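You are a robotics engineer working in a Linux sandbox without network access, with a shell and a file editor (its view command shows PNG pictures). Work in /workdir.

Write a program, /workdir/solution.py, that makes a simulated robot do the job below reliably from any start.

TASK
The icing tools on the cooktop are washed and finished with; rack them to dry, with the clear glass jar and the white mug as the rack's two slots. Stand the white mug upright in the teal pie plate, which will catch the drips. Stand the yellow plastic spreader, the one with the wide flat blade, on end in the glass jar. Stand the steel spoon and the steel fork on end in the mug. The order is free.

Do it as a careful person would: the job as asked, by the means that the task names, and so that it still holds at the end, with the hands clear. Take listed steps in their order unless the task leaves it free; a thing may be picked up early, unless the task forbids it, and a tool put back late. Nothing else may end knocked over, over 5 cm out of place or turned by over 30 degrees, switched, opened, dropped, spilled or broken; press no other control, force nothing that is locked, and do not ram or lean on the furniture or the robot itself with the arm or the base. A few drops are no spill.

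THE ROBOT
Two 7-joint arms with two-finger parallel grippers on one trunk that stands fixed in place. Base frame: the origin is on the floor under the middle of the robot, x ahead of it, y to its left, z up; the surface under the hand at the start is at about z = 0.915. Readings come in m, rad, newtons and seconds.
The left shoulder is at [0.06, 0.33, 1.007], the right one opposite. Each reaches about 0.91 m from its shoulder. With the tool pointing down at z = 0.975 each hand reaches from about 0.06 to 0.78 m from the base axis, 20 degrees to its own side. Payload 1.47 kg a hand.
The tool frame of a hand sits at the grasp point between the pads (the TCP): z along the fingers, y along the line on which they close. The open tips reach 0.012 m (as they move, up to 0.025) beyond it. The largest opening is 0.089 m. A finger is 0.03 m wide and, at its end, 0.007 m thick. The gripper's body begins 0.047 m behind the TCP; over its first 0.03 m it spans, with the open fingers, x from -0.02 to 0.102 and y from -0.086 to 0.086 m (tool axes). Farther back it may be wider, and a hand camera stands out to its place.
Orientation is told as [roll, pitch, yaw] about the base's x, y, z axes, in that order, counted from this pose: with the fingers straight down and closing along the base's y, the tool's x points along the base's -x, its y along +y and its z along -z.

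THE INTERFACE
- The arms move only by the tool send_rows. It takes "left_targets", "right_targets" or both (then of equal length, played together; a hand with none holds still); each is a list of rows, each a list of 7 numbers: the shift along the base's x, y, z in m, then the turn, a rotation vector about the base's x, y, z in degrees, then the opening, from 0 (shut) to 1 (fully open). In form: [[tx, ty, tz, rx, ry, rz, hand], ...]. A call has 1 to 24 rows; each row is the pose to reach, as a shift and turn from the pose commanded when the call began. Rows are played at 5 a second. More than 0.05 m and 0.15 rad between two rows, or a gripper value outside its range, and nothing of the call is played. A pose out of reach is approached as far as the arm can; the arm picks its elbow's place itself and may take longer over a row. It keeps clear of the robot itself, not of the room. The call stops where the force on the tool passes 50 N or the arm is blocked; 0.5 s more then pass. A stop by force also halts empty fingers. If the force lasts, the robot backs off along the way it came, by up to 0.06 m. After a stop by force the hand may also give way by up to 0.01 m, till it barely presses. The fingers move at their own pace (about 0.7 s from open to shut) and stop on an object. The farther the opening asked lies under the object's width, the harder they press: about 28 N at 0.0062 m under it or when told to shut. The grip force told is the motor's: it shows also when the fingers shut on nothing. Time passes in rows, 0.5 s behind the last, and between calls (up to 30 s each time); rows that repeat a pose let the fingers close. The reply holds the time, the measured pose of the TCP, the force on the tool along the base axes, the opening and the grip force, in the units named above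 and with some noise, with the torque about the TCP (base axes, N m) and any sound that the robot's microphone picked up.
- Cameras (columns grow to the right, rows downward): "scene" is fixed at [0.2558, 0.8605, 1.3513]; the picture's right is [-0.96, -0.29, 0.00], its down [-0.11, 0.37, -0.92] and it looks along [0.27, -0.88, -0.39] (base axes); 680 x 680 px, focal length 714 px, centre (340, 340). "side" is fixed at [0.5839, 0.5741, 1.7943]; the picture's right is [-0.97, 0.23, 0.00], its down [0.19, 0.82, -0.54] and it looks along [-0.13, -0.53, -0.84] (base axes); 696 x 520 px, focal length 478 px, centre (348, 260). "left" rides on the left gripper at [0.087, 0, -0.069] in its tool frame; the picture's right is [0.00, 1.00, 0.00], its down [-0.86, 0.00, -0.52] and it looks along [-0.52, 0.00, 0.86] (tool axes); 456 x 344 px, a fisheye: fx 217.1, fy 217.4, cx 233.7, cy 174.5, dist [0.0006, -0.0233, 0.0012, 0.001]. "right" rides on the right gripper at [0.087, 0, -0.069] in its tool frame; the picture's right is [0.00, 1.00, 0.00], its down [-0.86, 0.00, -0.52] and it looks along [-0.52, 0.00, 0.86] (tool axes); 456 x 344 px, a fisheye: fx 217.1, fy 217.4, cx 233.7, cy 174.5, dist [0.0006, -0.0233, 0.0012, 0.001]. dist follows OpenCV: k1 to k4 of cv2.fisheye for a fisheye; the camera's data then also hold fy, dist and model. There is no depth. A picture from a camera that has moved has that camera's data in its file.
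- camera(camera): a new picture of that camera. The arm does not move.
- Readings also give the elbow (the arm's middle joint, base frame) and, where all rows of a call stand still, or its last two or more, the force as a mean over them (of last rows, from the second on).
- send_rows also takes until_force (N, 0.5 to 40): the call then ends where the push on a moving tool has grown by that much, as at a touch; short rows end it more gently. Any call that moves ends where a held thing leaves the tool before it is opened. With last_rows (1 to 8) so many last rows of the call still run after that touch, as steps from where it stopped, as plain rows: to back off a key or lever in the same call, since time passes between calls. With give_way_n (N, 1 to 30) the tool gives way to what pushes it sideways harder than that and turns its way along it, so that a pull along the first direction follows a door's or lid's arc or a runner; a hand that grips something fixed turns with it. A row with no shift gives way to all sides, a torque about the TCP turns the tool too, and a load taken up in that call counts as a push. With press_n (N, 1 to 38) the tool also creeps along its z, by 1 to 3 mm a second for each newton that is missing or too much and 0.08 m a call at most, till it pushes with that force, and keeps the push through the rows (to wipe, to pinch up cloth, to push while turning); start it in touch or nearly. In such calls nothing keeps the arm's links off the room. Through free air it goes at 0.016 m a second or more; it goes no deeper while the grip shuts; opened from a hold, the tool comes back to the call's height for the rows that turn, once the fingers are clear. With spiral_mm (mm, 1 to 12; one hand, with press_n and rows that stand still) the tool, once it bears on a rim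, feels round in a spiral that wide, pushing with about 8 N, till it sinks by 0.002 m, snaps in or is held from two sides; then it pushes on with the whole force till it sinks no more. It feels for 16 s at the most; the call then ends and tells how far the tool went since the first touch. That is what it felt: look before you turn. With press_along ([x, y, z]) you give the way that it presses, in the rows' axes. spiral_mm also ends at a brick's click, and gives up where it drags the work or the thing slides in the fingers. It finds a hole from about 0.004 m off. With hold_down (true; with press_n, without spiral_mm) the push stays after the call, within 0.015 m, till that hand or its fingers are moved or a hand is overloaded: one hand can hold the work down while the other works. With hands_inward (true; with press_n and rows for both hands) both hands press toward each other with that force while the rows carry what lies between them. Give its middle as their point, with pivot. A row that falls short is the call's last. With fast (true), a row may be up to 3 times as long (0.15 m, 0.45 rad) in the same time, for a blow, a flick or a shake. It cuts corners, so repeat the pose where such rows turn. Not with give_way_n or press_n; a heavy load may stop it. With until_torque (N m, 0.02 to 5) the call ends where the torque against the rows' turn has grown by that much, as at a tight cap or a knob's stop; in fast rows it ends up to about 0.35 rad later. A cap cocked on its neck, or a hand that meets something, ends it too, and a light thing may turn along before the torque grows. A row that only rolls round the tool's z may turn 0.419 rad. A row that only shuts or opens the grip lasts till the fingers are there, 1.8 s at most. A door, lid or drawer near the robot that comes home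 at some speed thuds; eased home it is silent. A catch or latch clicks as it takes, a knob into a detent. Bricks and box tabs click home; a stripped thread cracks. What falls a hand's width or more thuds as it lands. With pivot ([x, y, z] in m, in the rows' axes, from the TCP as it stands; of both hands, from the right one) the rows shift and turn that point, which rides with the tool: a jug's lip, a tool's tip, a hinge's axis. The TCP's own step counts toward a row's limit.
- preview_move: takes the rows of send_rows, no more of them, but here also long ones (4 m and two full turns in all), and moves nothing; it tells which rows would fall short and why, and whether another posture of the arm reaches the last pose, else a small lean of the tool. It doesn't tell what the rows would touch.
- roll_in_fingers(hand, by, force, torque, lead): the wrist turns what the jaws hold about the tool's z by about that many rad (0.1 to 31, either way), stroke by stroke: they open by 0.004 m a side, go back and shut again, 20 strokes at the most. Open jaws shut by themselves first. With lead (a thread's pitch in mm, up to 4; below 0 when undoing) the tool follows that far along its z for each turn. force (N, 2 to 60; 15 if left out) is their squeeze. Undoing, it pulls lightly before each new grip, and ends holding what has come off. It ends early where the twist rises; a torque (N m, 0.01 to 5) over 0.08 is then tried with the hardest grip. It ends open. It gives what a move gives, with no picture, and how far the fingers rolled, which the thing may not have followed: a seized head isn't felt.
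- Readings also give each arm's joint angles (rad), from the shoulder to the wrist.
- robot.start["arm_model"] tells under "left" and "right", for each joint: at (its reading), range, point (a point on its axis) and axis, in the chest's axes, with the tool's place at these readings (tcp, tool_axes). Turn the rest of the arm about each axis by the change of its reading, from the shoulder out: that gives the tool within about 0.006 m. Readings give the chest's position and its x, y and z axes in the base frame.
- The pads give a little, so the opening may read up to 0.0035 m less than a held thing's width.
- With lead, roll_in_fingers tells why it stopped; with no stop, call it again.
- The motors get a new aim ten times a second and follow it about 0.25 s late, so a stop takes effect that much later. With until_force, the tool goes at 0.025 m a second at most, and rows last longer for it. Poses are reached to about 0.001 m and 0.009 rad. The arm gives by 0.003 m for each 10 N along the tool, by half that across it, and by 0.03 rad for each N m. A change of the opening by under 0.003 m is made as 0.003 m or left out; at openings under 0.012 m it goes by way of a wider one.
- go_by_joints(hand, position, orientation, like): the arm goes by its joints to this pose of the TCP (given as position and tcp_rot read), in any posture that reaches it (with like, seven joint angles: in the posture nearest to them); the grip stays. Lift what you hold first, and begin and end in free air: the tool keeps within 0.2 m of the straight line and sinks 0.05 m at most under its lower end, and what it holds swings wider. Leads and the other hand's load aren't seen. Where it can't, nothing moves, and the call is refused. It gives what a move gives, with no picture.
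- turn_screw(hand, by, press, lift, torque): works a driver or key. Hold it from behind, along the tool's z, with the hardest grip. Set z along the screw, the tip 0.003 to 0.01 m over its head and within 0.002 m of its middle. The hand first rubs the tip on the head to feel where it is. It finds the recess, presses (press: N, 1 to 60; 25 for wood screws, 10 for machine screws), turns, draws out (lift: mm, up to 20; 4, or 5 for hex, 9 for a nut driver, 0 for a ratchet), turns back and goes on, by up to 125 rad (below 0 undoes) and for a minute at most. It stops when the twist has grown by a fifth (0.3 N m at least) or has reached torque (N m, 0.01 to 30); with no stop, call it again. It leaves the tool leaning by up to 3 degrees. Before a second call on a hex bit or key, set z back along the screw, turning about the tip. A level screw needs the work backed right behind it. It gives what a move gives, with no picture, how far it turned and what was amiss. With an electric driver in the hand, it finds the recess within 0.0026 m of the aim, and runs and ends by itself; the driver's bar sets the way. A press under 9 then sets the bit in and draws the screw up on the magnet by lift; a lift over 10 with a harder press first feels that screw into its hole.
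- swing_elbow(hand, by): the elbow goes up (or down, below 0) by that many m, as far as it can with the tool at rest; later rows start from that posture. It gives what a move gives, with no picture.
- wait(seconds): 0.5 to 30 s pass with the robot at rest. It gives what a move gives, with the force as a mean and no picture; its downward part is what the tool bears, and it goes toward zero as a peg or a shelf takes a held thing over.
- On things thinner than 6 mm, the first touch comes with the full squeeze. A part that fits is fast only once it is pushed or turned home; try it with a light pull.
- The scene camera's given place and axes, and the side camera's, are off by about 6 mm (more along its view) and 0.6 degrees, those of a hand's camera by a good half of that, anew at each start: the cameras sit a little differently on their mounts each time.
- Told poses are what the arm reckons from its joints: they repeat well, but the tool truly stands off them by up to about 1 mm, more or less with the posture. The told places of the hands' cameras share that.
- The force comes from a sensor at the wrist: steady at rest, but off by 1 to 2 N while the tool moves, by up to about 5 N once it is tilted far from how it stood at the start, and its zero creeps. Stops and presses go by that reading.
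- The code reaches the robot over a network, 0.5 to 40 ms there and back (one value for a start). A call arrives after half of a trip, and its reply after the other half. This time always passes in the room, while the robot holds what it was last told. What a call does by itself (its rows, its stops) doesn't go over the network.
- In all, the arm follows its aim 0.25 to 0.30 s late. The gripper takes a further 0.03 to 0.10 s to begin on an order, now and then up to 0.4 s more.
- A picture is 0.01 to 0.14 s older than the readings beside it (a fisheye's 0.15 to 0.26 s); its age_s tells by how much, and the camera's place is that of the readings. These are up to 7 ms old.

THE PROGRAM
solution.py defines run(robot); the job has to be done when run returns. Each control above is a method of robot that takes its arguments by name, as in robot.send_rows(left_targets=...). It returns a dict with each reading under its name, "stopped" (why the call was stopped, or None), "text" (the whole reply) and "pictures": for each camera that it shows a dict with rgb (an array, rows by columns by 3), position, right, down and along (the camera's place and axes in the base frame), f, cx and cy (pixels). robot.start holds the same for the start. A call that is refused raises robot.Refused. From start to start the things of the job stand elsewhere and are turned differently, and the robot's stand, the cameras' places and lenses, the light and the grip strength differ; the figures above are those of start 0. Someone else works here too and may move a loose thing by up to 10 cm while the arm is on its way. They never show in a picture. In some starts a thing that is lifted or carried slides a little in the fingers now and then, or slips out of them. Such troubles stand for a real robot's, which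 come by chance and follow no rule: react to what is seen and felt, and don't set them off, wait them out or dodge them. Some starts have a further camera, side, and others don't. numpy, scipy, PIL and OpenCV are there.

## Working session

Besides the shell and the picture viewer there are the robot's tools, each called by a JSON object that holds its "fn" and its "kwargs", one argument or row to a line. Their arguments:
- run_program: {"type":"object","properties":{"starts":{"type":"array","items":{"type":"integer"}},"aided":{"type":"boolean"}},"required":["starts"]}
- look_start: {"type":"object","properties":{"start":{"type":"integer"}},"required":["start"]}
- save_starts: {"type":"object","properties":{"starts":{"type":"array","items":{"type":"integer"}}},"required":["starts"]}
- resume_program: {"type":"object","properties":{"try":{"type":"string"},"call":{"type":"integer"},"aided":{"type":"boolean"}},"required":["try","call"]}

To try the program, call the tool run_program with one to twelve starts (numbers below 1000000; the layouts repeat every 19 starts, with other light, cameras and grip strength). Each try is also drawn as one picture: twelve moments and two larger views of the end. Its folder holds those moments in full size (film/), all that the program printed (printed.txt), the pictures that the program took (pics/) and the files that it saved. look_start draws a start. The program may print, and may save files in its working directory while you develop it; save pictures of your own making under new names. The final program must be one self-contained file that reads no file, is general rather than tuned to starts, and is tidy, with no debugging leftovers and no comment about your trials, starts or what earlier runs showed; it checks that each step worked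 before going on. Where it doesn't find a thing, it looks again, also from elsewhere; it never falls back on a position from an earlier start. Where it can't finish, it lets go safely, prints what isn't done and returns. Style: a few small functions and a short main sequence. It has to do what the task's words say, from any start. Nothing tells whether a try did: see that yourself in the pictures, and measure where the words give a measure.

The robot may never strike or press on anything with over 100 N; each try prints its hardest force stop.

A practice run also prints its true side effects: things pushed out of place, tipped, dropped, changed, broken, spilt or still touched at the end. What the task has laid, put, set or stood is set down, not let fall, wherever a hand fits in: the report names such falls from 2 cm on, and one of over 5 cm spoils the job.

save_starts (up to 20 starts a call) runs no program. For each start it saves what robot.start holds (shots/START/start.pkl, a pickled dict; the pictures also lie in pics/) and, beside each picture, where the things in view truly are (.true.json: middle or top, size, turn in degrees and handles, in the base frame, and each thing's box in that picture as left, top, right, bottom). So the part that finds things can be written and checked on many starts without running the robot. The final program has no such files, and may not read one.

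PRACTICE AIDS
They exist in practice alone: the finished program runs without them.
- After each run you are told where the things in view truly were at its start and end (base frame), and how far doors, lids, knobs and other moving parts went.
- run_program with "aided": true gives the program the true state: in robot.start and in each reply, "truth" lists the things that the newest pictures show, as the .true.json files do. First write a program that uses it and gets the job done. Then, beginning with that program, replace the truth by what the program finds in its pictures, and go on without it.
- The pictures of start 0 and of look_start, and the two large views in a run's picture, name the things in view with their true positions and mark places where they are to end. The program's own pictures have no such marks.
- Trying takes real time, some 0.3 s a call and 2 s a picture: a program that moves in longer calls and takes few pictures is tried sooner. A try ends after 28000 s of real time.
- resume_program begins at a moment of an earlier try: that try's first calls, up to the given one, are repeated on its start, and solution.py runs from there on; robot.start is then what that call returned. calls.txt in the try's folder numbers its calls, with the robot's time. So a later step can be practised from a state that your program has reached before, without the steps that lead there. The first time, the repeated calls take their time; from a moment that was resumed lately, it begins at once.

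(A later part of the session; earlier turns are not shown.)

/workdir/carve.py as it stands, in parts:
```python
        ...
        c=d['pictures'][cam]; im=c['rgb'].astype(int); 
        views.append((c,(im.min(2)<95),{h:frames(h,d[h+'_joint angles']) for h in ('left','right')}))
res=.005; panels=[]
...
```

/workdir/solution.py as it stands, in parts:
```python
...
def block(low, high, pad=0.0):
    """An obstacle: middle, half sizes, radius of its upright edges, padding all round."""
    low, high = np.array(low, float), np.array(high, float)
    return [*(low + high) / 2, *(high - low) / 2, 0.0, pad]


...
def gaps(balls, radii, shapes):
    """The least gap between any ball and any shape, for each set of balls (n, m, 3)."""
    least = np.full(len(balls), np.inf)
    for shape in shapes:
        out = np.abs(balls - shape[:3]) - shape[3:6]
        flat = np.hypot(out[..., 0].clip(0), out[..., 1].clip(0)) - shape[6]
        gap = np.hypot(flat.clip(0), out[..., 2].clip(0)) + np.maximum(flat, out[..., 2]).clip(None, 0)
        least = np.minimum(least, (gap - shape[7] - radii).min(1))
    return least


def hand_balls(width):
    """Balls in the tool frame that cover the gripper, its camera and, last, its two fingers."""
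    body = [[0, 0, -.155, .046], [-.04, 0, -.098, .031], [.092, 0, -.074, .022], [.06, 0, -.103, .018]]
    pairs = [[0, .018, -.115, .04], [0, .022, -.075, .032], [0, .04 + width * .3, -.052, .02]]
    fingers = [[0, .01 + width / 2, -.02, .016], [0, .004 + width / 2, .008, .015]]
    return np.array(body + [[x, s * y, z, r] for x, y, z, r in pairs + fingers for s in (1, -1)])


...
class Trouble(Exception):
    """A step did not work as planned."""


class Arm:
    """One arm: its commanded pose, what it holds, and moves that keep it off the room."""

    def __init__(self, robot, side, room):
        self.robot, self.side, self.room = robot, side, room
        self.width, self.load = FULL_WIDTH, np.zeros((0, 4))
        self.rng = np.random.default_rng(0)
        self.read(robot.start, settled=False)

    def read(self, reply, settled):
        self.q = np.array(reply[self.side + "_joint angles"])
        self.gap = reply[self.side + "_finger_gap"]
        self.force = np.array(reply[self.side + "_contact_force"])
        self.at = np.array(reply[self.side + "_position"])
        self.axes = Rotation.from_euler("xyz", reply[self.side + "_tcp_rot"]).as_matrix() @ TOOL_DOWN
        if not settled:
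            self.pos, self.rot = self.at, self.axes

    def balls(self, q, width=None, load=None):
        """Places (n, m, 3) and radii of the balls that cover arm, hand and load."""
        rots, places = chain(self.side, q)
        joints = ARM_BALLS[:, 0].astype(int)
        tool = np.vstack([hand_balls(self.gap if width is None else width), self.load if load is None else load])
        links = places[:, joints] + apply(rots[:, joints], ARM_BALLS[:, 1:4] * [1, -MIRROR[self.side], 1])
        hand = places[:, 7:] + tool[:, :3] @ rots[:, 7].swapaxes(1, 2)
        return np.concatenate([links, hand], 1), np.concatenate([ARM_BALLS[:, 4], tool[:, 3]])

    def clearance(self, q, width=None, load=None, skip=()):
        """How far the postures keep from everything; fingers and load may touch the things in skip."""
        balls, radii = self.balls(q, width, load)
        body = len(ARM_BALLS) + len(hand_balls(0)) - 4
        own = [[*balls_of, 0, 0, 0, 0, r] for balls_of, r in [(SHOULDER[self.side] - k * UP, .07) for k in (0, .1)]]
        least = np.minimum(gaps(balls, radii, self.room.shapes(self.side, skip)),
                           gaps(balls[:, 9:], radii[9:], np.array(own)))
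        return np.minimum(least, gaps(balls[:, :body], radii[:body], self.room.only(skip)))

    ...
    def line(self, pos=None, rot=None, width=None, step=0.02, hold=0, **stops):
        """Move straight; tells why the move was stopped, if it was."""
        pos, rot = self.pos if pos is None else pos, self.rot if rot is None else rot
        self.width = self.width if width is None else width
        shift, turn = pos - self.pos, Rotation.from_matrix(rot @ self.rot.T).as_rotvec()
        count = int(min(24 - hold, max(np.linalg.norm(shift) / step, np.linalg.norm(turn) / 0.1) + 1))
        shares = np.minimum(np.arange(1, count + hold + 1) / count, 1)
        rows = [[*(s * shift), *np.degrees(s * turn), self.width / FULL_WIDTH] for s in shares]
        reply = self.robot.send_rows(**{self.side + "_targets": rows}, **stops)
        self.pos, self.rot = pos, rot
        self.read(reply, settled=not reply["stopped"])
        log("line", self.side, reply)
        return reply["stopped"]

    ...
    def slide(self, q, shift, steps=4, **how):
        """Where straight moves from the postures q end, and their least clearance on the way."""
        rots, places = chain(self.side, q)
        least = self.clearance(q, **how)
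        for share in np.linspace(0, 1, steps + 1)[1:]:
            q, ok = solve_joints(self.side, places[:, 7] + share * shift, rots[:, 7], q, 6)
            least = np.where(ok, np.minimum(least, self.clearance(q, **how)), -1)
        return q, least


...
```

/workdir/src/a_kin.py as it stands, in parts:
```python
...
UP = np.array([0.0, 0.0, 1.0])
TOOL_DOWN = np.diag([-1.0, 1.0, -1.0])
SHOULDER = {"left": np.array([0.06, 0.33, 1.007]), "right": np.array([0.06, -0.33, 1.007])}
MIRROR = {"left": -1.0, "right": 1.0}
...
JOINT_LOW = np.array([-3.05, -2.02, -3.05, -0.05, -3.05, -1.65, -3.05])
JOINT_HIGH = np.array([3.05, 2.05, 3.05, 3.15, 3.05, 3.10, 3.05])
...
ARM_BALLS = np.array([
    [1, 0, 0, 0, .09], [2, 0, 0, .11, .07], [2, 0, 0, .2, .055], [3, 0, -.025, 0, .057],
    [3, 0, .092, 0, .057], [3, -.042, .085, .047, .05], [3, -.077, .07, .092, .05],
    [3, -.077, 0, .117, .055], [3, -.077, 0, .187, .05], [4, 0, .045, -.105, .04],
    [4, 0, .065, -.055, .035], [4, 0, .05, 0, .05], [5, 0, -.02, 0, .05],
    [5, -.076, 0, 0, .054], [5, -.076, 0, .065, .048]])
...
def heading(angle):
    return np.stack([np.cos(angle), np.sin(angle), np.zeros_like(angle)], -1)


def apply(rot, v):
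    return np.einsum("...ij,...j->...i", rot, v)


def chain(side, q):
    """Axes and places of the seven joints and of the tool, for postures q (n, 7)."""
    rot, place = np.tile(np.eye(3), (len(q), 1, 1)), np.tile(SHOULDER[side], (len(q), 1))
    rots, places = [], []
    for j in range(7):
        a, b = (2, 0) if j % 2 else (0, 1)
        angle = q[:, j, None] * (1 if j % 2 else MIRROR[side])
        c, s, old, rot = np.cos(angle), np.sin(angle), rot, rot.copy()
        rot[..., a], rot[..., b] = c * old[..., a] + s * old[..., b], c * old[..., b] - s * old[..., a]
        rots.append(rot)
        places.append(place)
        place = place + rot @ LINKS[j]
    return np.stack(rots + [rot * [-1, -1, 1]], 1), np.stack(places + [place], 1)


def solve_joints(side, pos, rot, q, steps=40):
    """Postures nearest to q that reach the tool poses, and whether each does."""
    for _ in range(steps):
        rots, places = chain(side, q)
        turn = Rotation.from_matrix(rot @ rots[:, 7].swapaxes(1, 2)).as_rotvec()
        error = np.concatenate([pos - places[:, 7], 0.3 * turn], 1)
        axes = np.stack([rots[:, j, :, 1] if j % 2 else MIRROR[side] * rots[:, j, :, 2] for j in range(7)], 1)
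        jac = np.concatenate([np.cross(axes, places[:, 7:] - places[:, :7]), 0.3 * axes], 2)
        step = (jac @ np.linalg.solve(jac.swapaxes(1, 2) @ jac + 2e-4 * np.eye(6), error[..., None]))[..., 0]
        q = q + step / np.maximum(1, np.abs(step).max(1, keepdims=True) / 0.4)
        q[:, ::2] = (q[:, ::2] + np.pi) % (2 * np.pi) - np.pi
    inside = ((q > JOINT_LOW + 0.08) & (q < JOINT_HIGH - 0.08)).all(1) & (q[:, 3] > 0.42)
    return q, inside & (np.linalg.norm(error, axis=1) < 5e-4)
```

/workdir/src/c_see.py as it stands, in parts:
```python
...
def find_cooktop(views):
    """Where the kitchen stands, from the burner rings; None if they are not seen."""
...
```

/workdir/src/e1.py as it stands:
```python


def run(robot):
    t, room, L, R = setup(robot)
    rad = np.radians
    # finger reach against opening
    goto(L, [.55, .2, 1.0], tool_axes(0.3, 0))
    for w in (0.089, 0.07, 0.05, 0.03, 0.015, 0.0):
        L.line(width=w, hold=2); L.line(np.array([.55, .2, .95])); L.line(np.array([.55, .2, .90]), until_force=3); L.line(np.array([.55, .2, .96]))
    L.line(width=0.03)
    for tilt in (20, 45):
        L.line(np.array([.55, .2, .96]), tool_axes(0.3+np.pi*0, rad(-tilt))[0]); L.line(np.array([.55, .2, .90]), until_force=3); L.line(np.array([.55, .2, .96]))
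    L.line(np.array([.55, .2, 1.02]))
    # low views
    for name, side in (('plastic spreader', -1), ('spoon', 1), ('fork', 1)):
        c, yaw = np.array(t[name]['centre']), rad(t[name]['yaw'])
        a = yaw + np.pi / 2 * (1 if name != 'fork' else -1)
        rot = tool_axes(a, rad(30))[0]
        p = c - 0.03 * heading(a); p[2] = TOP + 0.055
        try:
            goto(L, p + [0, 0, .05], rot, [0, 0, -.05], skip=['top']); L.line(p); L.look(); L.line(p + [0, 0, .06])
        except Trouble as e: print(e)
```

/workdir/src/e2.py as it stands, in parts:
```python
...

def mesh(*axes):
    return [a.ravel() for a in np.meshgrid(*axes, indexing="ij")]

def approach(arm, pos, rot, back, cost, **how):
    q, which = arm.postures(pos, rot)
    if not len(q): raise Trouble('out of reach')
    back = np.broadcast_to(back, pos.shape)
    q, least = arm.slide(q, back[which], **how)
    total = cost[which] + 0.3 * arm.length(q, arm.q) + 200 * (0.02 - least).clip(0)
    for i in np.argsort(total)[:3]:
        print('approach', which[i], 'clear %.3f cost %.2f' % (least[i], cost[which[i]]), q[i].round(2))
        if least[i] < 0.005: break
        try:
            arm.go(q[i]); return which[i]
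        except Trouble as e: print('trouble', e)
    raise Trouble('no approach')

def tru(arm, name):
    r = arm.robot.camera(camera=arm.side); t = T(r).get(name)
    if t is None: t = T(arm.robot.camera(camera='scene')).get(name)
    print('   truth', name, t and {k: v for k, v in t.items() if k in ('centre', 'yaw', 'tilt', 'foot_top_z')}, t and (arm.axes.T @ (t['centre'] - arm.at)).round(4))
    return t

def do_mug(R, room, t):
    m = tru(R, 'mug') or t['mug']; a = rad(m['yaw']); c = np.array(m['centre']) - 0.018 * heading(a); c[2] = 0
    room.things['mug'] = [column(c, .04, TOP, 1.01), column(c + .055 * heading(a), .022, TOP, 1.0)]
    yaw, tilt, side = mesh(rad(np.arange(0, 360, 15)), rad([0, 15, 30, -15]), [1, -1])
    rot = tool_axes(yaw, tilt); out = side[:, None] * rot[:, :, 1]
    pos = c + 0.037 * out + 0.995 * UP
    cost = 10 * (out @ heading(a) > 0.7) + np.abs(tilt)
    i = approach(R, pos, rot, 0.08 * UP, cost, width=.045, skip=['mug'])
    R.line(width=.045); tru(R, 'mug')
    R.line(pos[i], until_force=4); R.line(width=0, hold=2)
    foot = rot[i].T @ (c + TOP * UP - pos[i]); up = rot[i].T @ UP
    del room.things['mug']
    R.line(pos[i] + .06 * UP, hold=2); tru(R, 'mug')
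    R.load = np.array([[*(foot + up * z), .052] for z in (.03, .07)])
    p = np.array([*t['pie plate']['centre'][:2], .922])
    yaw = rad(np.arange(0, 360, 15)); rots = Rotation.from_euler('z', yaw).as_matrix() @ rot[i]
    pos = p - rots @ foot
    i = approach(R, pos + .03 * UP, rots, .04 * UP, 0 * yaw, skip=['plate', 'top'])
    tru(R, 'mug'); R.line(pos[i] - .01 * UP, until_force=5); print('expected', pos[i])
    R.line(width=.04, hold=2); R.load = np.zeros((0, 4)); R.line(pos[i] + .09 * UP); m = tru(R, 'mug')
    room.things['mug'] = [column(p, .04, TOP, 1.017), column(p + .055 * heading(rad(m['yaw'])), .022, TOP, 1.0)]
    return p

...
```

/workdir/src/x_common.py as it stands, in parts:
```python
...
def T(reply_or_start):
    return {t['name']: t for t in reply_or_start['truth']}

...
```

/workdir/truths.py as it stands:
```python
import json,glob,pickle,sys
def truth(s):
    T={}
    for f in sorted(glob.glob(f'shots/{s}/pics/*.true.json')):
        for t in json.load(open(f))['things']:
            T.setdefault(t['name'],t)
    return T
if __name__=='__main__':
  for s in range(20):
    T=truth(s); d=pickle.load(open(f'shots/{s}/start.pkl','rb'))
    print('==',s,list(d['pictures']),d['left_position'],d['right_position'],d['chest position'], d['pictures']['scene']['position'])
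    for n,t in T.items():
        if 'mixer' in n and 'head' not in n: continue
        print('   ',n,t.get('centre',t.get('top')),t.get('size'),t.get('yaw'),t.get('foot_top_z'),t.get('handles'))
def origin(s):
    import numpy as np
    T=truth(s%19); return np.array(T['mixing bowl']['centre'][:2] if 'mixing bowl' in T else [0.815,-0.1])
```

View /workdir/start0/pics/000_scene.png

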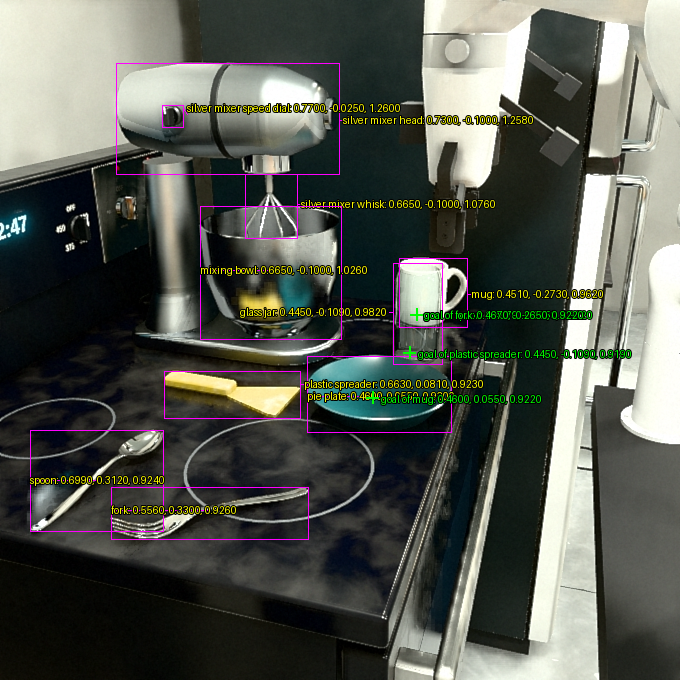

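```bash
cd /workdir && ls runs/004_start0 runs/004_start0/pics | head -80; cat runs/004_start0/log.txt | cut -c1-170 | head -130
```

```text
runs/004_start0:
calls.txt
film
film.png
log.txt
pics
printed.txt
solution.py

runs/004_start0/pics:
000_left.json
000_left.png
000_right.json
000_right.png
000_scene.json
000_scene.png
000_side.json
000_side.png
002_left.json
002_left.png
004_right.json
004_right.png
014_right.json
014_right.png
017_left.json
017_left.png
020_left.json
020_left.png
030_right.json
030_right.png
047_left.json
047_left.png
051_right.json
051_right.png
054_right.json
054_right.png
059_right.json
059_right.png
064_right.json
064_right.png
069_right.json
069_right.png
075_left.json
075_left.png
080_left.json
080_left.png
094_right.json
094_right.png
095_left.json
095_left.png
096_scene.json
096_scene.png
098_right.json
098_right.png
100_right.json
100_right.png
104_left.json
104_left.png
105_right.json
105_right.png
111_right.json
111_right.png
114_right.json
114_right.png
115_right.json
115_right.png
118_right.json
118_right.png
128_left.json
128_left.png
133_left.json
133_left.png
138_left.json
138_left.png
140_left.json
140_left.png
142_left.json
142_left.png
145_left.json
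145_left.png
goto [0.445 0.23  1.16 ] 58 clear 0.165 [ 1.35 -0.38 -0.83  1.71 -0.28  1.69 -2.32]
  [1.1] go l [0.4446, 0.2303, 1.1606] F [-0.2, -0.1, 0.0] gap 0.0888 0.1 0.029  
goto [ 0.405 -0.15   1.16 ] 41 clear 0.03 [ 0.37 -0.25  0.09  1.75  0.02  1.65 -2.88]
  [2.6] go r [0.4047, -0.1499, 1.1599] F [0.0, 0.1, -0.1] gap 0.0888 0.0 0.009  
goto [ 0.445 -0.29   1.13 ] 26 clear 0.033 [ 0.16 -0.29 -0.05  1.87 -0.01  1.56  2.96]
  [4.4] go r [0.4131, -0.1686, 1.1558] F [0.2, 0.0, -0.3] gap 0.0888 0.0 0.007  
  [6.2] go r [0.4218, -0.1888, 1.152] F [0.5, 0.0, -0.3] gap 0.0888 0.0 0.012  
  [7.9] go r [0.4286, -0.2085, 1.1478] F [0.0, -0.2, 0.0] gap 0.0888 0.1 0.019  
  [9.5] go r [0.4347, -0.2285, 1.1436] F [0.1, 0.1, 0.0] gap 0.0888 0.0 0.04  
  [11.2] go r [0.4387, -0.2492, 1.139] F [0.1, 0.2, -0.4] gap 0.0888 0.0 0.043  
  [12.9] go r [0.4423, -0.2696, 1.1346] F [0.3, 0.5, -0.2] gap 0.0888 0.0 0.012  
  [14.5] go r [0.4453, -0.2903, 1.1298] F [0.2, 0.1, 0.3] gap 0.0888 0.0 0.039  
goto [0.635 0.23  1.12 ] 52 clear 0.154 [ 0.58  0.54 -0.7   0.97  0.34  1.74 -2.84]
  [16.3] go l [0.6356, 0.2298, 1.1199] F [0.1, -0.2, 0.4] gap 0.0888 0.0 0.072  
goto [0.715 0.17  1.08 ] 17 clear 0.089 [-0.33  0.63  0.92  1.15 -0.55  1.28 -2.95]
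  [18.0] go l [0.6782, 0.2209, 1.0325] F [-0.1, 0.1, -0.6] gap 0.0888 0.0 0.022  
  [19.6] go l [0.7149, 0.17, 1.0794] F [0.2, 0.0, -0.1] gap 0.0888 0.0 0.024  
goto [ 0.415 -0.05   1.13 ] 59 clear 0.06 [ 0.38 -0.11  0.31  1.7  -0.06  1.51 -1.95]
  [25.1] go r [0.4576, -0.2045, 1.1418] F [0.0, 0.2, -0.5] gap 0.0888 0.1 0.057  
  [26.7] go r [0.4518, -0.1151, 1.1568] F [-0.1, 0.0, 0.0] gap 0.0888 0.0 0.042  
  [28.2] go r [0.4271, -0.0271, 1.1735] F [0.4, 0.0, 0.0] gap 0.0888 0.2 0.017  
  [29.0] go r [0.4273, -0.0276, 1.1734] F [0.3, 0.0, 0.1] gap 0.0888 0.2 0.015  
  [30.7] go r [0.4224, -0.0332, 1.1559] F [0.2, 0.0, -0.3] gap 0.0888 0.1 0.006  
  [32.4] go r [0.4185, -0.0409, 1.1415] F [0.4, -0.1, 0.0] gap 0.0888 0.0 0.08  
  [34.2] go r [0.4152, -0.0503, 1.1296] F [0.1, 0.1, -0.1] gap 0.0888 0.0 0.147  
goto [ 0.335 -0.24   1.22 ] 40 clear 0.084 [-0.17 -0.52  0.28  1.75  0.15  1.89  2.97]
  [35.9] go r [0.4137, -0.0931, 1.1504] F [0.0, 0.2, -0.3] gap 0.0888 0.0 0.023  
  [37.5] go r [0.4061, -0.1318, 1.1683] F [0.2, 0.2, -0.1] gap 0.0888 0.1 0.028  
  [39.2] go r [0.3935, -0.1663, 1.184] F [0.4, 0.0, -0.3] gap 0.0888 0.1 0.007  
  [41.0] go r [0.3769, -0.1959, 1.1985] F [0.3, 0.1, -0.2] gap 0.0888 0.1 0.041  
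  [42.6] go r [0.357, -0.2207, 1.2105] F [0.2, 0.1, -0.4] gap 0.0888 0.1 0.021  
  [44.3] go r [0.3349, -0.2405, 1.2196] F [0.0, -0.1, -0.2] gap 0.0888 0.0 0.008  
goto [0.465 0.1   1.08 ] 59 clear 0.112 [-0.33 -0.29  0.65  2.01  0.44  1.19  2.13]
  [46.0] go l [0.6677, 0.1402, 1.0914] F [0.1, -0.2, -0.2] gap 0.0888 0.2 0.044  
  [47.7] go l [0.6208, 0.119, 1.096] F [-0.5, -0.3, -0.1] gap 0.0888 0.0 0.054  
  [49.4] go l [0.5757, 0.1068, 1.095] F [0.4, 0.4, -0.2] gap 0.0888 0.0 0.099  
  [51.0] go l [0.5348, 0.0998, 1.0914] F [0.0, 0.0, -0.3] gap 0.0888 0.0 0.115  
  [52.7] go l [0.4977, 0.0982, 1.0861] F [0.4, 0.1, 0.1] gap 0.0888 0.1 0.102  
  [54.4] go l [0.4651, 0.1001, 1.0802] F [0.0, 0.0, 0.1] gap 0.0888 0.0 0.031  
goto [0.445 0.3   1.16 ] 50 clear 0.148 [-1.53 -0.78  0.93  1.71  0.64  1.9   2.91]
  [55.9] go l [0.465, 0.2238, 1.15] F [0.3, 0.2, 0.1] gap 0.0888 0.0 0.027  
  [57.3] go l [0.4449, 0.3003, 1.1601] F [0.2, 0.2, -0.3] gap 0.0888 0.1 0.026  
   truth mug {'centre': [0.451, -0.273, 0.962], 'yaw': -153.0, 'tilt': 0, 'foot_top_z': [0.915, 1.01]} [-0.102  -0.0641  0.2577]
approach 16 clear 0.017 cost 0.00 [-0.16 -0.28  0.35  2.01  0.1   1.41  2.77]
  [59.2] go r [0.4491, -0.2326, 1.0747] F [0.1, 0.0, 0.1] gap 0.0888 0.0 0.004  
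  [60.4] line r [0.4491, -0.2328, 1.0747] F [0.1, 0.0, -0.2] gap 0.0448 0.0  
   truth mug {'centre': [0.451, -0.273, 0.962], 'yaw': -153.0, 'tilt': 0, 'foot_top_z': [0.915, 1.01]} [ 0.0184 -0.0359  0.1127]
  [64.1] line r [0.4481, -0.2325, 0.9945] F [-0.1, -0.3, -0.4] gap 0.0448 0.0  
  [65.6] line r [0.4484, -0.2327, 0.9955] F [0.8, -1.1, 0.4] gap 0.0077 28.4  
  [67.2] line r [0.4486, -0.2329, 1.055] F [0.4, 0.2, -2.9] gap 0.0077 27.7  
   truth mug {'centre': [0.45, -0.271, 1.021], 'yaw': -153.0, 'tilt': 2, 'foot_top_z': [0.972, 1.07]} [ 0.0179 -0.0338  0.0339]
approach 6 clear 0.045 cost 0.00 [ 0.22  0.17  0.63  1.57 -0.1   1.44  1.9 ]
  [68.9] go r [0.4446, -0.1908, 1.1949] F [0.1, 0.1, -2.9] gap 0.0077 28.0 0.009  
  [71.0] go r [0.4054, -0.0222, 1.2109] F [0.4, 0.0, -3.1] gap 0.0077 27.9 0.058  
  [72.7] go r [0.4278, 0.0363, 1.0726] F [-0.2, -0.3, -2.9] gap 0.0077 28.2 0.09  
   truth mug {'centre': [0.466, 0.037, 1.039], 'yaw': -63.0, 'tilt': 2, 'foot_top_z': [0.99, 1.088]} [ 0.0183 -0.0335  0.0337]
  [76.7] line r [0.4274, 0.0366, 0.9999] F [-0.1, -0.4, -1.9] gap 0.0077 27.9 stopped in row 4 (right hand): TOUCH; the  
expected [0.42795706 0.0365     1.002     ]
  [78.8] line r [0.4275, 0.0366, 0.9999] F [0.1, -0.2, -0.5] gap 0.0403 0.1  
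  [80.3] line r [0.4284, 0.0363, 1.0912] F [0.2, -0.3, -0.1] gap 0.0403 0.0  
   truth mug {'centre': [0.466, 0.037, 0.966], 'yaw': -63.0, 'tilt': 0, 'foot_top_z': [0.919, 1.014]} [ 0.0179 -0.0329  0.1252]
goto [ 0.335 -0.2    1.2  ] 40 clear 0.084 [-0.36 -0.57  0.47  1.8   0.26  1.86  2.96]
  [81.7] go r [0.4075, -0.1103, 1.1601] F [0.3, -0.2, -0.4] gap 0.0403 0.1 0.014  
  [83.0] go r [0.3351, -0.2, 1.2003] F [0.7, 0.0, 0.5] gap 0.0403 0.1 0.009  
approach 46 clear 0.021 cost 1.72 [-1.74 -0.85  1.65  1.61  1.16  1.05  2.5 ]
  [84.8] go l [0.6788, 0.0833, 1.035] F [0.5, 0.3, -0.2] gap 0.0888 0.1 0.008  
  [85.7] line l [0.6788, 0.0833, 1.035] F [0.3, -0.1, 0.0] gap 0.0547 0.0  
   truth plastic spreader {'centre': [0.663, 0.081, 0.923], 'yaw': 177.0, 'tilt': 0, 'foot_top_z': [0.915, 0.931]} [ 0.0679 -0.0078  0.0902]
  [89.9] line l [0.679, 0.0838, 0.9449] F [0.3, -0.1, 0.2] gap 0.0547 0.0  
  [91.4] line l [0.6795, 0.084, 0.9469] F [1.5, 0.5, 2.9] gap 0.0259 27.9  
  [93.2] line l [0.6789, 0.0839, 1.0152] F [0.4, -0.2, -0.4] gap 0.0259 28.3  
   truth plastic spreader {'centre': [0.666, 0.089, 0.991], 'yaw': 157.0, 'tilt': 1, 'foot_top_z': [0.982, 1.0]} [ 0.0241 -0.0002  0.014 ]
handover 1315 16.382065114460765 -0.014899267461643145 [0.52246457 0.01073057 1.14230625] [-0.20542898 -0.51996509  0.82911715] [-0.48406866  0.79028265  0.37567388]
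  [99.3] go l [0.6617, 0.1331, 1.0412] F [0.4, 0.2, -0.4] gap 0.0259 28.2 0.022  
  [101.0] go l [0.6368, 0.1806, 1.0724] F [0.3, -0.1, -0.5] gap 0.0259 28.0 0.04  
  [102.6] go l [0.6061, 0.2243, 1.1039] F [-0.1, -0.3, -0.9] gap 0.0259 28.3 0.052  
  [103.3] go l [0.6063, 0.2244, 1.1035] F [0.4, 0.0, -0.6] gap 0.0259 28.3 0.052  
  [105.0] go l [0.5666, 0.1313, 1.1182] F [0.5, -0.2, -0.5] gap 0.0259 27.9 0.057  
  [106.7] go l [0.511, 0.0426, 1.1414] F [0.4, 0.1, -0.4] gap 0.0259 27.7 0.063  
  [107.6] line r [0.3352, -0.1999, 1.2003] F [-0.2, -0.5, -0.3] gap 0.0504 0.0  
  [110.3] go r [0.3943, -0.2469, 1.2118] F [0.2, 0.2, -0.3] gap 0.0504 0.1 0.011  
  [111.1] go r [0.3944, -0.2472, 1.2115] F [0.0, 0.0, -0.3] gap 0.0504 0.1 0.011  
  [112.8] go r [0.4828, -0.0722, 1.2684] F [0.2, -0.4, -0.4] gap 0.0504 0.1 0.017  
   truth plastic spreader {'centre': [0.52, 0.016, 1.144], 'yaw': -112.0, 'tilt': 68, 'foot_top_z': [1.05, 1.239]} [0.0826 0.0048 0.1334]
  [116.2] line r [0.4968, -0.0361, 1.2103] F [0.7, -1.0, 0.1] gap 0.0499 0.1  
  [118.0] line r [0.4974, -0.0356, 1.2102] F [-1.3, 0.2, -0.3] gap 0.004 25.8  
  [119.5] line l [0.5111, 0.0425, 1.1412] F [0.4, 0.3, 0.0] gap 0.0547 0.1  
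  [121.1] line l [0.4635, 0.0804, 1.2081] F [0.2, 0.0, 0.0] gap 0.0547 0.0  
   truth plastic spreader {'centre': [0.519, 0.016, 1.145], 'yaw': -111.0, 'tilt': 68, 'foot_top_z': [1.051, 1.239]} [ 0.0248 -0.0002  0.1029]
   truth plastic spreader {'centre': [0.519, 0.016, 1.145], 'yaw': -111.0, 'tilt': 68, 'foot_top_z': [1.051, 1.239]} [0.0421 0.006  0.0746]
goto [0.415 0.32  1.15 ] 53 clear 0.139 [-0.93 -0.53  0.66  1.87  0.32  1.7  -2.95]
  [122.6] go l [0.4502, 0.1917, 1.1722] F [0.3, -0.1, -0.1] gap 0.0547 0.0 0.079  
  [124.1] go l [0.4147, 0.3199, 1.1507] F [0.3, -0.2, -0.2] gap 0.0547 0.2 0.107  
approach 13 clear 0.041 cost 0.00 [-0.25 -0.57  0.42  1.91  0.55  1.23  2.57]
  [126.5] go r [0.4563, 0.0151, 1.3052] F [0.3, -0.2, -0.5] gap 0.004 25.6 0.004  
  [127.9] go r [0.4425, -0.1197, 1.2502] F [-0.1, -0.7, -1.1] gap 0.004 25.5 0.005  
   truth plastic spreader {'centre': [0.446, -0.109, 1.165], 'yaw': -76.0, 'tilt': 90, 'foot_top_z': [1.074, 1.255]} [0.0413 0.0056 0.0752]
  [135.0] line r [0.4435, -0.1194, 1.0948] F [-0.1, -0.5, -0.5] gap 0.004 26.0 stopped in row 9 (right hand): TOUCH; the  
expected [ 0.44337116 -0.11950461  1.095     ]
   truth plastic spreader {'centre': [0.446, -0.109, 1.01], 'yaw': 1.0, 'tilt': 90, 'foot_top_z': [0.919, 1.1]} [0.0412 0.0064 0.0746]
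   truth glass jar {'centre': [0.447, -0.11, 0.982], 'yaw': -167.0, 'tilt': 0, 'foot_top_z': [0.915, 1.05]} [0.0571 0.005  0.0977]
  [136.4] line r [0.4436, -0.1194, 1.0949] F [0.0, -0.4, -0.2] gap 0.0301 0.0  
  [137.7] line r [0.4437, -0.1202, 1.1657] F [0.6, 0.0, -0.5] gap 0.0301 0.0  
   truth plastic spreader {'centre': [0.445, -0.109, 1.009], 'yaw': 86.0, 'tilt': 90, 'foot_top_z': [0.919, 1.099]} [0.0835 0.008  0.1329]
goto [ 0.335 -0.22   1.22 ] 30 clear 0.084 [-0.37 -0.55  0.43  1.73  0.23  1.91  2.92]
  [139.5] go r [0.3354, -0.2196, 1.2198] F [0.5, -0.1, -0.1] gap 0.0301 0.0 0.018  
approach 29 clear 0.039 cost 0.50 [ 0.09  0.68  0.41  1.14 -1.    1.64  1.93]
  [141.3] go l [0.444, 0.3405, 1.152] F [0.1, 0.1, -0.4] gap 0.0547 0.1 0.056  
  [142.9] go l [0.4872, 0.3572, 1.1433] F [0.4, -0.2, -0.3] gap 0.0547 0.1 0.004  
  [144.5] go l [0.5383, 0.3628, 1.1238] F [0.2, 0.0, 0.0] gap 0.0547 0.0 0.084  
  [146.2] go l [0.5937, 0.3554, 1.0933] F [0.2, 0.0, -0.1] gap 0.0547 0.0 0.055  
  [147.8] go l [0.6479, 0.3318, 1.0562] F [0.3, -0.2, -0.2] gap 0.0547 0.0 0.03  
  [149.4] go l [0.6957, 0.2927, 1.0139] F [0.2, -0.1, -0.4] gap 0.0547 0.1 0.034  
spoon th 45.0 ps 0.0 end 1
  [150.4] line l [0.6957, 0.2929, 1.0146] F [0.2, -0.3, 0.0] gap 0.04 0.1  
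   truth spoon {'centre': [0.699, 0.312, 0.924], 'yaw': -99.0, 'tilt': 0, 'foot_top_z': [0.915, 0.933]} [-0.0505 -0.      0.0777]
  [153.8] line l [0.6959, 0.2933, 0.9441] F [0.3, -0.1, 0.1] gap 0.04 0.0  
  [155.3] line l [0.6959, 0.2933, 0.9441] F [0.4, -0.1, 0.0] gap 0.0067 27.7  
  [156.8] line l [0.696, 0.293, 1.0046] F [0.4, -0.2, -0.7] gap 0.0067 27.8  
   truth spoon {'centre': [0.699, 0.311, 0.985], 'yaw': -99.0, 'tilt': 2, 'foot_top_z': [0.975, 0.994]} [-0.001   0.0001  0.0268]
approach 0 clear 0.046 cost -0.00 [-0.08  0.43  0.69  1.06  0.22  1.97  1.18]
  [159.6] go l [0.6219, 0.1764, 1.1034] F [0.0, -0.1, -0.7] gap 0.0067 27.0 0.013  
  [161.0] go l [0.4994, 0.0533, 1.2506] F [0.3, -0.1, -0.5] gap 0.0067 27.0 0.007  
  [162.0] go l [0.4638, 0.0567, 1.1589] F [0.5, -0.1, -0.2] gap 0.0067 27.5 0.059  
   truth spoon {'centre': [0.451, 0.049, 1.134], 'yaw': -152.0, 'tilt': 75, 'foot_top_z': [1.04, 1.228]} [-0.0005  0.0003  0.029 ]
  [167.5] line l [0.4633, 0.0567, 1.0435] F [0.4, 0.0, 0.1] gap 0.0067 27.2 stopped in row 7 (left hand): TOUCH; the c 
expected [0.46356154 0.05705625 1.03860935] -150.0
   truth spoon {'centre': [0.451, 0.049, 1.019], 'yaw': -151.0, 'tilt': 75, 'foot_top_z': [0.925, 1.113]} [-0.0004  0.0005  0.0285]
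  [169.5] line l [0.4633, 0.0568, 1.0435] F [0.3, 0.0, -0.2] gap 0.0301 0.2  
   truth spoon {'centre': [0.433, 0.04, 0.999], 'yaw': -150.0, 'tilt': 46, 'foot_top_z': [0.924, 1.073]} [-0.0077 -0.0005  0.0559]
```

```bash
cd /workdir && mkdir -p old && cp -r src old/src_v1 && mv src/e1.py src/e2.py src/x_common.py old/ && python3 - <<'EOF'
import re
a=open('src/a_kin.py').read()
a=a.replace('''def chain(side, q):''','''def mesh(*axes):
    """Every combination of the values, as one array for each axis."""
    return [a.ravel() for a in np.meshgrid(*axes, indexing="ij")]


def turned(yaw):
    return Rotation.from_rotvec(np.multiply.outer(yaw, UP)).as_matrix()


def tool_axes(yaw, tilt, roll=0.0):
    """Tool axes that lean toward the heading yaw, with the camera on the side away from it."""
    angles = np.stack(np.broadcast_arrays(yaw, roll, -tilt), -1)
    return Rotation.from_euler("ZXY", angles).as_matrix() @ TOOL_DOWN


class Pose:
    """One place with its axes, or many of them."""

    def __init__(self, pos, rot=np.eye(3)):
        self.pos, self.rot = np.asarray(pos, float), rot

    def __matmul__(self, other):
        return Pose(self.pos + apply(self.rot, other.pos), self.rot @ other.rot)

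    def __getitem__(self, index):
        return Pose(self.pos[index], self.rot[index])

    def __add__(self, shift):
        return Pose(self.pos + shift, self.rot)

    def inverse(self):
        back = self.rot.swapaxes(-1, -2)
        return Pose(-apply(back, self.pos), back)

    def carry(self, points):
        """Where points (m, 3) of this frame are."""
        return self.pos[..., None, :] + points @ self.rot.swapaxes(-1, -2)

    def near(self, other, distance, angle):
        return (np.linalg.norm(self.pos - other.pos) < distance
                and Rotation.from_matrix(self.rot @ other.rot.T).magnitude() < angle)


def chain(side, q):''')
a=a.replace('''def solve_joints(side, pos, rot, q, steps=40):''','''def tool_pose(side, q):
    rots, places = chain(side, q)
    return Pose(places[:, 7], rots[:, 7])


def solve_joints(side, goal, q, steps=40):''')
a=a.replace("Rotation.from_matrix(rot @ rots[:, 7].swapaxes(1, 2))","Rotation.from_matrix(goal.rot @ rots[:, 7].swapaxes(1, 2))").replace("[pos - places[:, 7], 0.3","[goal.pos - places[:, 7], 0.3")
open('src/a_kin.py','w').write(a)
EOF
cat > src/b_move.py <<'EOF'


# ---------------------------------------------------------------- the room

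TOP = 0.915


def block(low, high, pad=0.0):
    """An obstacle: middle, half sizes, radius of its upright edges, padding all round."""
    low, high = np.array(low, float), np.array(high, float)
    return [*(low + high) / 2, *(high - low) / 2, 0.0, pad]


def column(xy, radius, bottom, top):
    return [xy[0], xy[1], (bottom + top) / 2, 0, 0, (top - bottom) / 2, radius, 0.0]


def ball_shapes(middles, radii):
    return np.c_[middles, np.zeros((len(middles), 4)), radii]


# The fixed things around the cooktop, from the axis of the mixer's bowl.
COOKTOP = np.array([[-.305, -.24], [.27, .515]])
KITCHEN = np.array([
    block([-.31, -.24, 0], [.37, .52, TOP]),            # range
    block([-.39, -.24, 0], [0, .52, .87]),              # oven handle
    block([.27, -.24, 0], [.40, .52, 1.18]),            # backguard and knobs
    block([.37, -1, 0], [1, 1, 3]),                     # wall
    block([-.05, .61, 0], [1, 1, 3]),                   # pillar
    block([-.505, -1.2, 0], [.4, -.40, 2]),             # fridge
    block([-.556, -.43, 0], [-.5, -.397, 2]),           # fridge handles
    [.055, 0, .93, .075, 0, .017, .09, 0],              # mixer foot
    column([0, 0], .085, TOP, 1.0),                     # mixer bowl
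    column([0, 0], .104, 1.0, 1.11),
    column([.17, 0], .045, TOP, 1.2),                   # mixer post
    block([-.025, 0, 1.258], [.15, 0, 1.258], .07),     # mixer head
    block([-.09, -.01, 1.25], [0, .01, 1.27], .018),
    block([.095, 0, 1.25], [.115, .08, 1.27], .012),    # speed dial
    column([0, 0], .035, 1.1, 1.2)])                    # whisk
ROBOT_STAND = np.array([column([-.1, 0], .04, 0, 3), block([-.2, -.5, 0], [.2, .5, .75])])

# A thing's x runs toward its handle, blade or head, and its z is zero on what it rests on.
# Columns that cover the vessels: place along x, radius, height.
COLUMNS = {"mug": [(0, .04, .097), (.055, .02, .09)], "plate": [(0, .092, .03)], "jar": [(0, .035, .136)]}
# Balls that cover what is carried.
SHAFT = [[x, 0, .007, .008] for x in np.linspace(-.088, .03, 8)]
BALLS = {
    "mug": np.array([[0, 0, .03, .046], [0, 0, .07, .046], [.055, 0, .05, .025]]),
    "spreader": np.array([[x, 0, .008, .015] for x in (-.078, -.056, -.034, -.012, .012)]
                         + [[x, s * y, .003, .014] for x, y in ((.035, .01), (.058, .018), (.08, .028))
                            for s in (1, -1)] + [[.08, 0, .003, .014]]),
    "spoon": np.array(SHAFT + [[.05, 0, .008, .016], [.074, 0, .008, .02]]),
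    "fork": np.array(SHAFT + [[x, 0, .008, .014] for x in (.045, .065, .085)])}


def gaps(balls, radii, shapes):
    """The least gap between any ball and any shape, for each set of balls (n, m, 3)."""
    least = np.full(len(balls), np.inf)
    for shape in shapes:
        out = np.abs(balls - shape[:3]) - shape[3:6]
        flat = np.hypot(out[..., 0].clip(0), out[..., 1].clip(0)) - shape[6]
        gap = np.hypot(flat.clip(0), out[..., 2].clip(0)) + np.maximum(flat, out[..., 2]).clip(None, 0)
        least = np.minimum(least, (gap - shape[7] - radii).min(1))
    return least


def hand_balls(width):
    """Balls in the tool frame that cover the gripper, its camera and, last, its two fingers."""
    body = [[0, 0, -.155, .046], [-.04, 0, -.098, .031], [.092, 0, -.074, .022], [.06, 0, -.103, .018]]
    pairs = [[0, .018, -.115, .04], [0, .022, -.075, .032], [0, .04 + width * .3, -.052, .02]]
    fingers = [[0, .01 + width / 2, -.02, .016], [0, .004 + width / 2, .008, .015]]
    return np.array(body + [[x, s * y, z, r] for x, y, z, r in pairs + fingers for s in (1, -1)])


class Room:
    """Where the kitchen and the loose things are."""

    def __init__(self, origin):
        self.origin = np.array([*origin, 0.0])
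        kitchen = KITCHEN + np.r_[self.origin, np.zeros(5)]
        self.fixed = np.vstack([kitchen[1:], ROBOT_STAND])
        self.shapes = {"top": kitchen[:1]}
        self.poses = {}

    def put(self, name, pose):
        self.poses[name] = pose
        if name in COLUMNS:
            self.shapes[name] = np.array([column(pose.pos + x * pose.rot[:, 0], radius, TOP, pose.pos[2] + height)
                                          for x, radius, height in COLUMNS[name]])
        else:
            self.shapes[name] = ball_shapes(pose.carry(BALLS[name][:, :3]), BALLS[name][:, 3])

    def forget(self, name):
        self.poses.pop(name, None)
        self.shapes.pop(name, None)

    def only(self, names):
        return [shape for name in names for shape in self.shapes.get(name, [])]

    def without(self, names):
        return [*self.fixed, *self.only(set(self.shapes) - set(names))]

    def raised_top(self, height):
        return self.shapes["top"] + [0, 0, height, 0, 0, 0, 0, 0]


# ---------------------------------------------------------------- moving

FULL_WIDTH = 0.089
EMPTY_GAP = 0.0015


class Trouble(Exception):
    """A step did not work as planned."""


class Arm:
    """One arm: its commanded pose, what it holds, and moves that keep it off the room."""

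    def __init__(self, robot, side, room):
        self.robot, self.side, self.room = robot, side, room
        self.other, self.width = None, FULL_WIDTH
        self.held, self.hold = None, None  # the thing in the fingers and its pose in the tool frame
        self.rng = np.random.default_rng(0)
        self.read(robot.start)

    def read(self, reply, aim=None):
        self.q = np.array(reply[self.side + "_joint angles"])
        self.gap = reply[self.side + "_finger_gap"]
        self.force = np.array(reply[self.side + "_contact_force"])
        self.at = Pose(reply[self.side + "_position"],
                       Rotation.from_euler("xyz", reply[self.side + "_tcp_rot"]).as_matrix() @ TOOL_DOWN)
        self.aim = self.at if aim is None or reply["stopped"] else aim
        if self.held and self.gap < EMPTY_GAP:
            lost, self.held = self.held, None
            raise Trouble(f"the {lost} slipped out")

    def balls(self, q, width=None):
        """Places (n, m, 3) and radii of the balls that cover arm, hand and load."""
        rots, places = chain(self.side, q)
        joints = ARM_BALLS[:, 0].astype(int)
        links = places[:, joints] + apply(rots[:, joints], ARM_BALLS[:, 1:4] * [1, -MIRROR[self.side], 1])
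        tool = hand_balls(self.gap if width is None else width)
        if self.held:
            tool = np.vstack([tool, np.c_[self.hold.carry(BALLS[self.held][:, :3]), BALLS[self.held][:, 3]]])
        hand = Pose(places[:, 7], rots[:, 7]).carry(tool[:, :3])
        return np.concatenate([links, hand], 1), np.concatenate([ARM_BALLS[:, 4], tool[:, 3]])

    def shapes(self, pad):
        balls, radii = self.balls(self.q[None])
        return ball_shapes(balls[0], radii + pad)

    def clearance(self, q, width=None, skip=(), extra=()):
        """How far the postures keep from everything; fingers and load may touch the things in skip."""
        balls, radii = self.balls(q, width)
        body = len(ARM_BALLS) + len(hand_balls(0)) - 4
        shoulder = ball_shapes(SHOULDER[self.side] - np.outer([0, .1], UP), [.07, .07])
        other = [] if "other arm" in skip else self.other.shapes(0.015)
        return np.minimum.reduce([gaps(balls, radii, [*self.room.without(skip), *other, *extra]),
                                  gaps(balls[:, 9:], radii[9:], shoulder),
                                  gaps(balls[:, :body], radii[:body], self.room.only(skip))])

    def postures(self, goals, tries=6):
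        """Postures that reach the tool poses, and which pose each is for."""
        which = np.repeat(np.arange(len(goals.pos)), tries)
        toward = goals.pos[which] - SHOULDER[self.side]
        swivel = self.rng.normal(0, 0.6, len(which))
        seeds = np.tile([0, 0.3, 0, 1.4, 0, 1.2, 0], (len(which), 1)).astype(float)
        seeds[:, 0] = MIRROR[self.side] * np.arctan2(toward[:, 1], toward[:, 0]) - swivel
        seeds[:, 2] = swivel
        seeds[:, 4:] += self.rng.normal(0, [0.8, 0.3, 2.0], (len(which), 3))
        seeds[::tries] = self.q
        q, ok = solve_joints(self.side, goals[which], seeds, 25)
        return q[ok], which[ok]

    def slide(self, q, shift, **how):
        """Where straight moves from the postures q end, and their least clearance on the way."""
        start, least = tool_pose(self.side, q), self.clearance(q, **how)
        steps = int(np.ceil(np.abs(shift).max() / 0.03))
        for step in range(steps):
            q, ok = solve_joints(self.side, start + shift * (step + 1) / steps, q, 5)
            least = np.where(ok, np.minimum(least, self.clearance(q, **how)), -1)
        return q, least

    def effort(self, q):
        """The cost of going to the postures: the way there, a twisted arm and joints near their ends."""
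        cramped = (0.3 - np.minimum(q - JOINT_LOW, JOINT_HIGH - q)).clip(0).sum(1)
        return 0.3 * self.length(q, self.q) + 0.5 * (np.abs(q[:, 2]) - 0.7).clip(0) + 2 * cramped

    @staticmethod
    def length(a, b):
        return np.linalg.norm((a - b) * [1.2, 1.5, 1, 1.2, 0.7, 0.7, 0.5], axis=-1)

    def clear_between(self, a, b, free):
        """Whether the straight ways by joints from postures a to b (n, 7) are free all along."""
        clear = np.ones(len(a), bool)
        steps = int(self.length(a, b).max() / 0.05) + 2
        for part in np.array_split(self.rng.permutation(np.linspace(0, 1, steps)), 6):
            if clear.any() and len(part):
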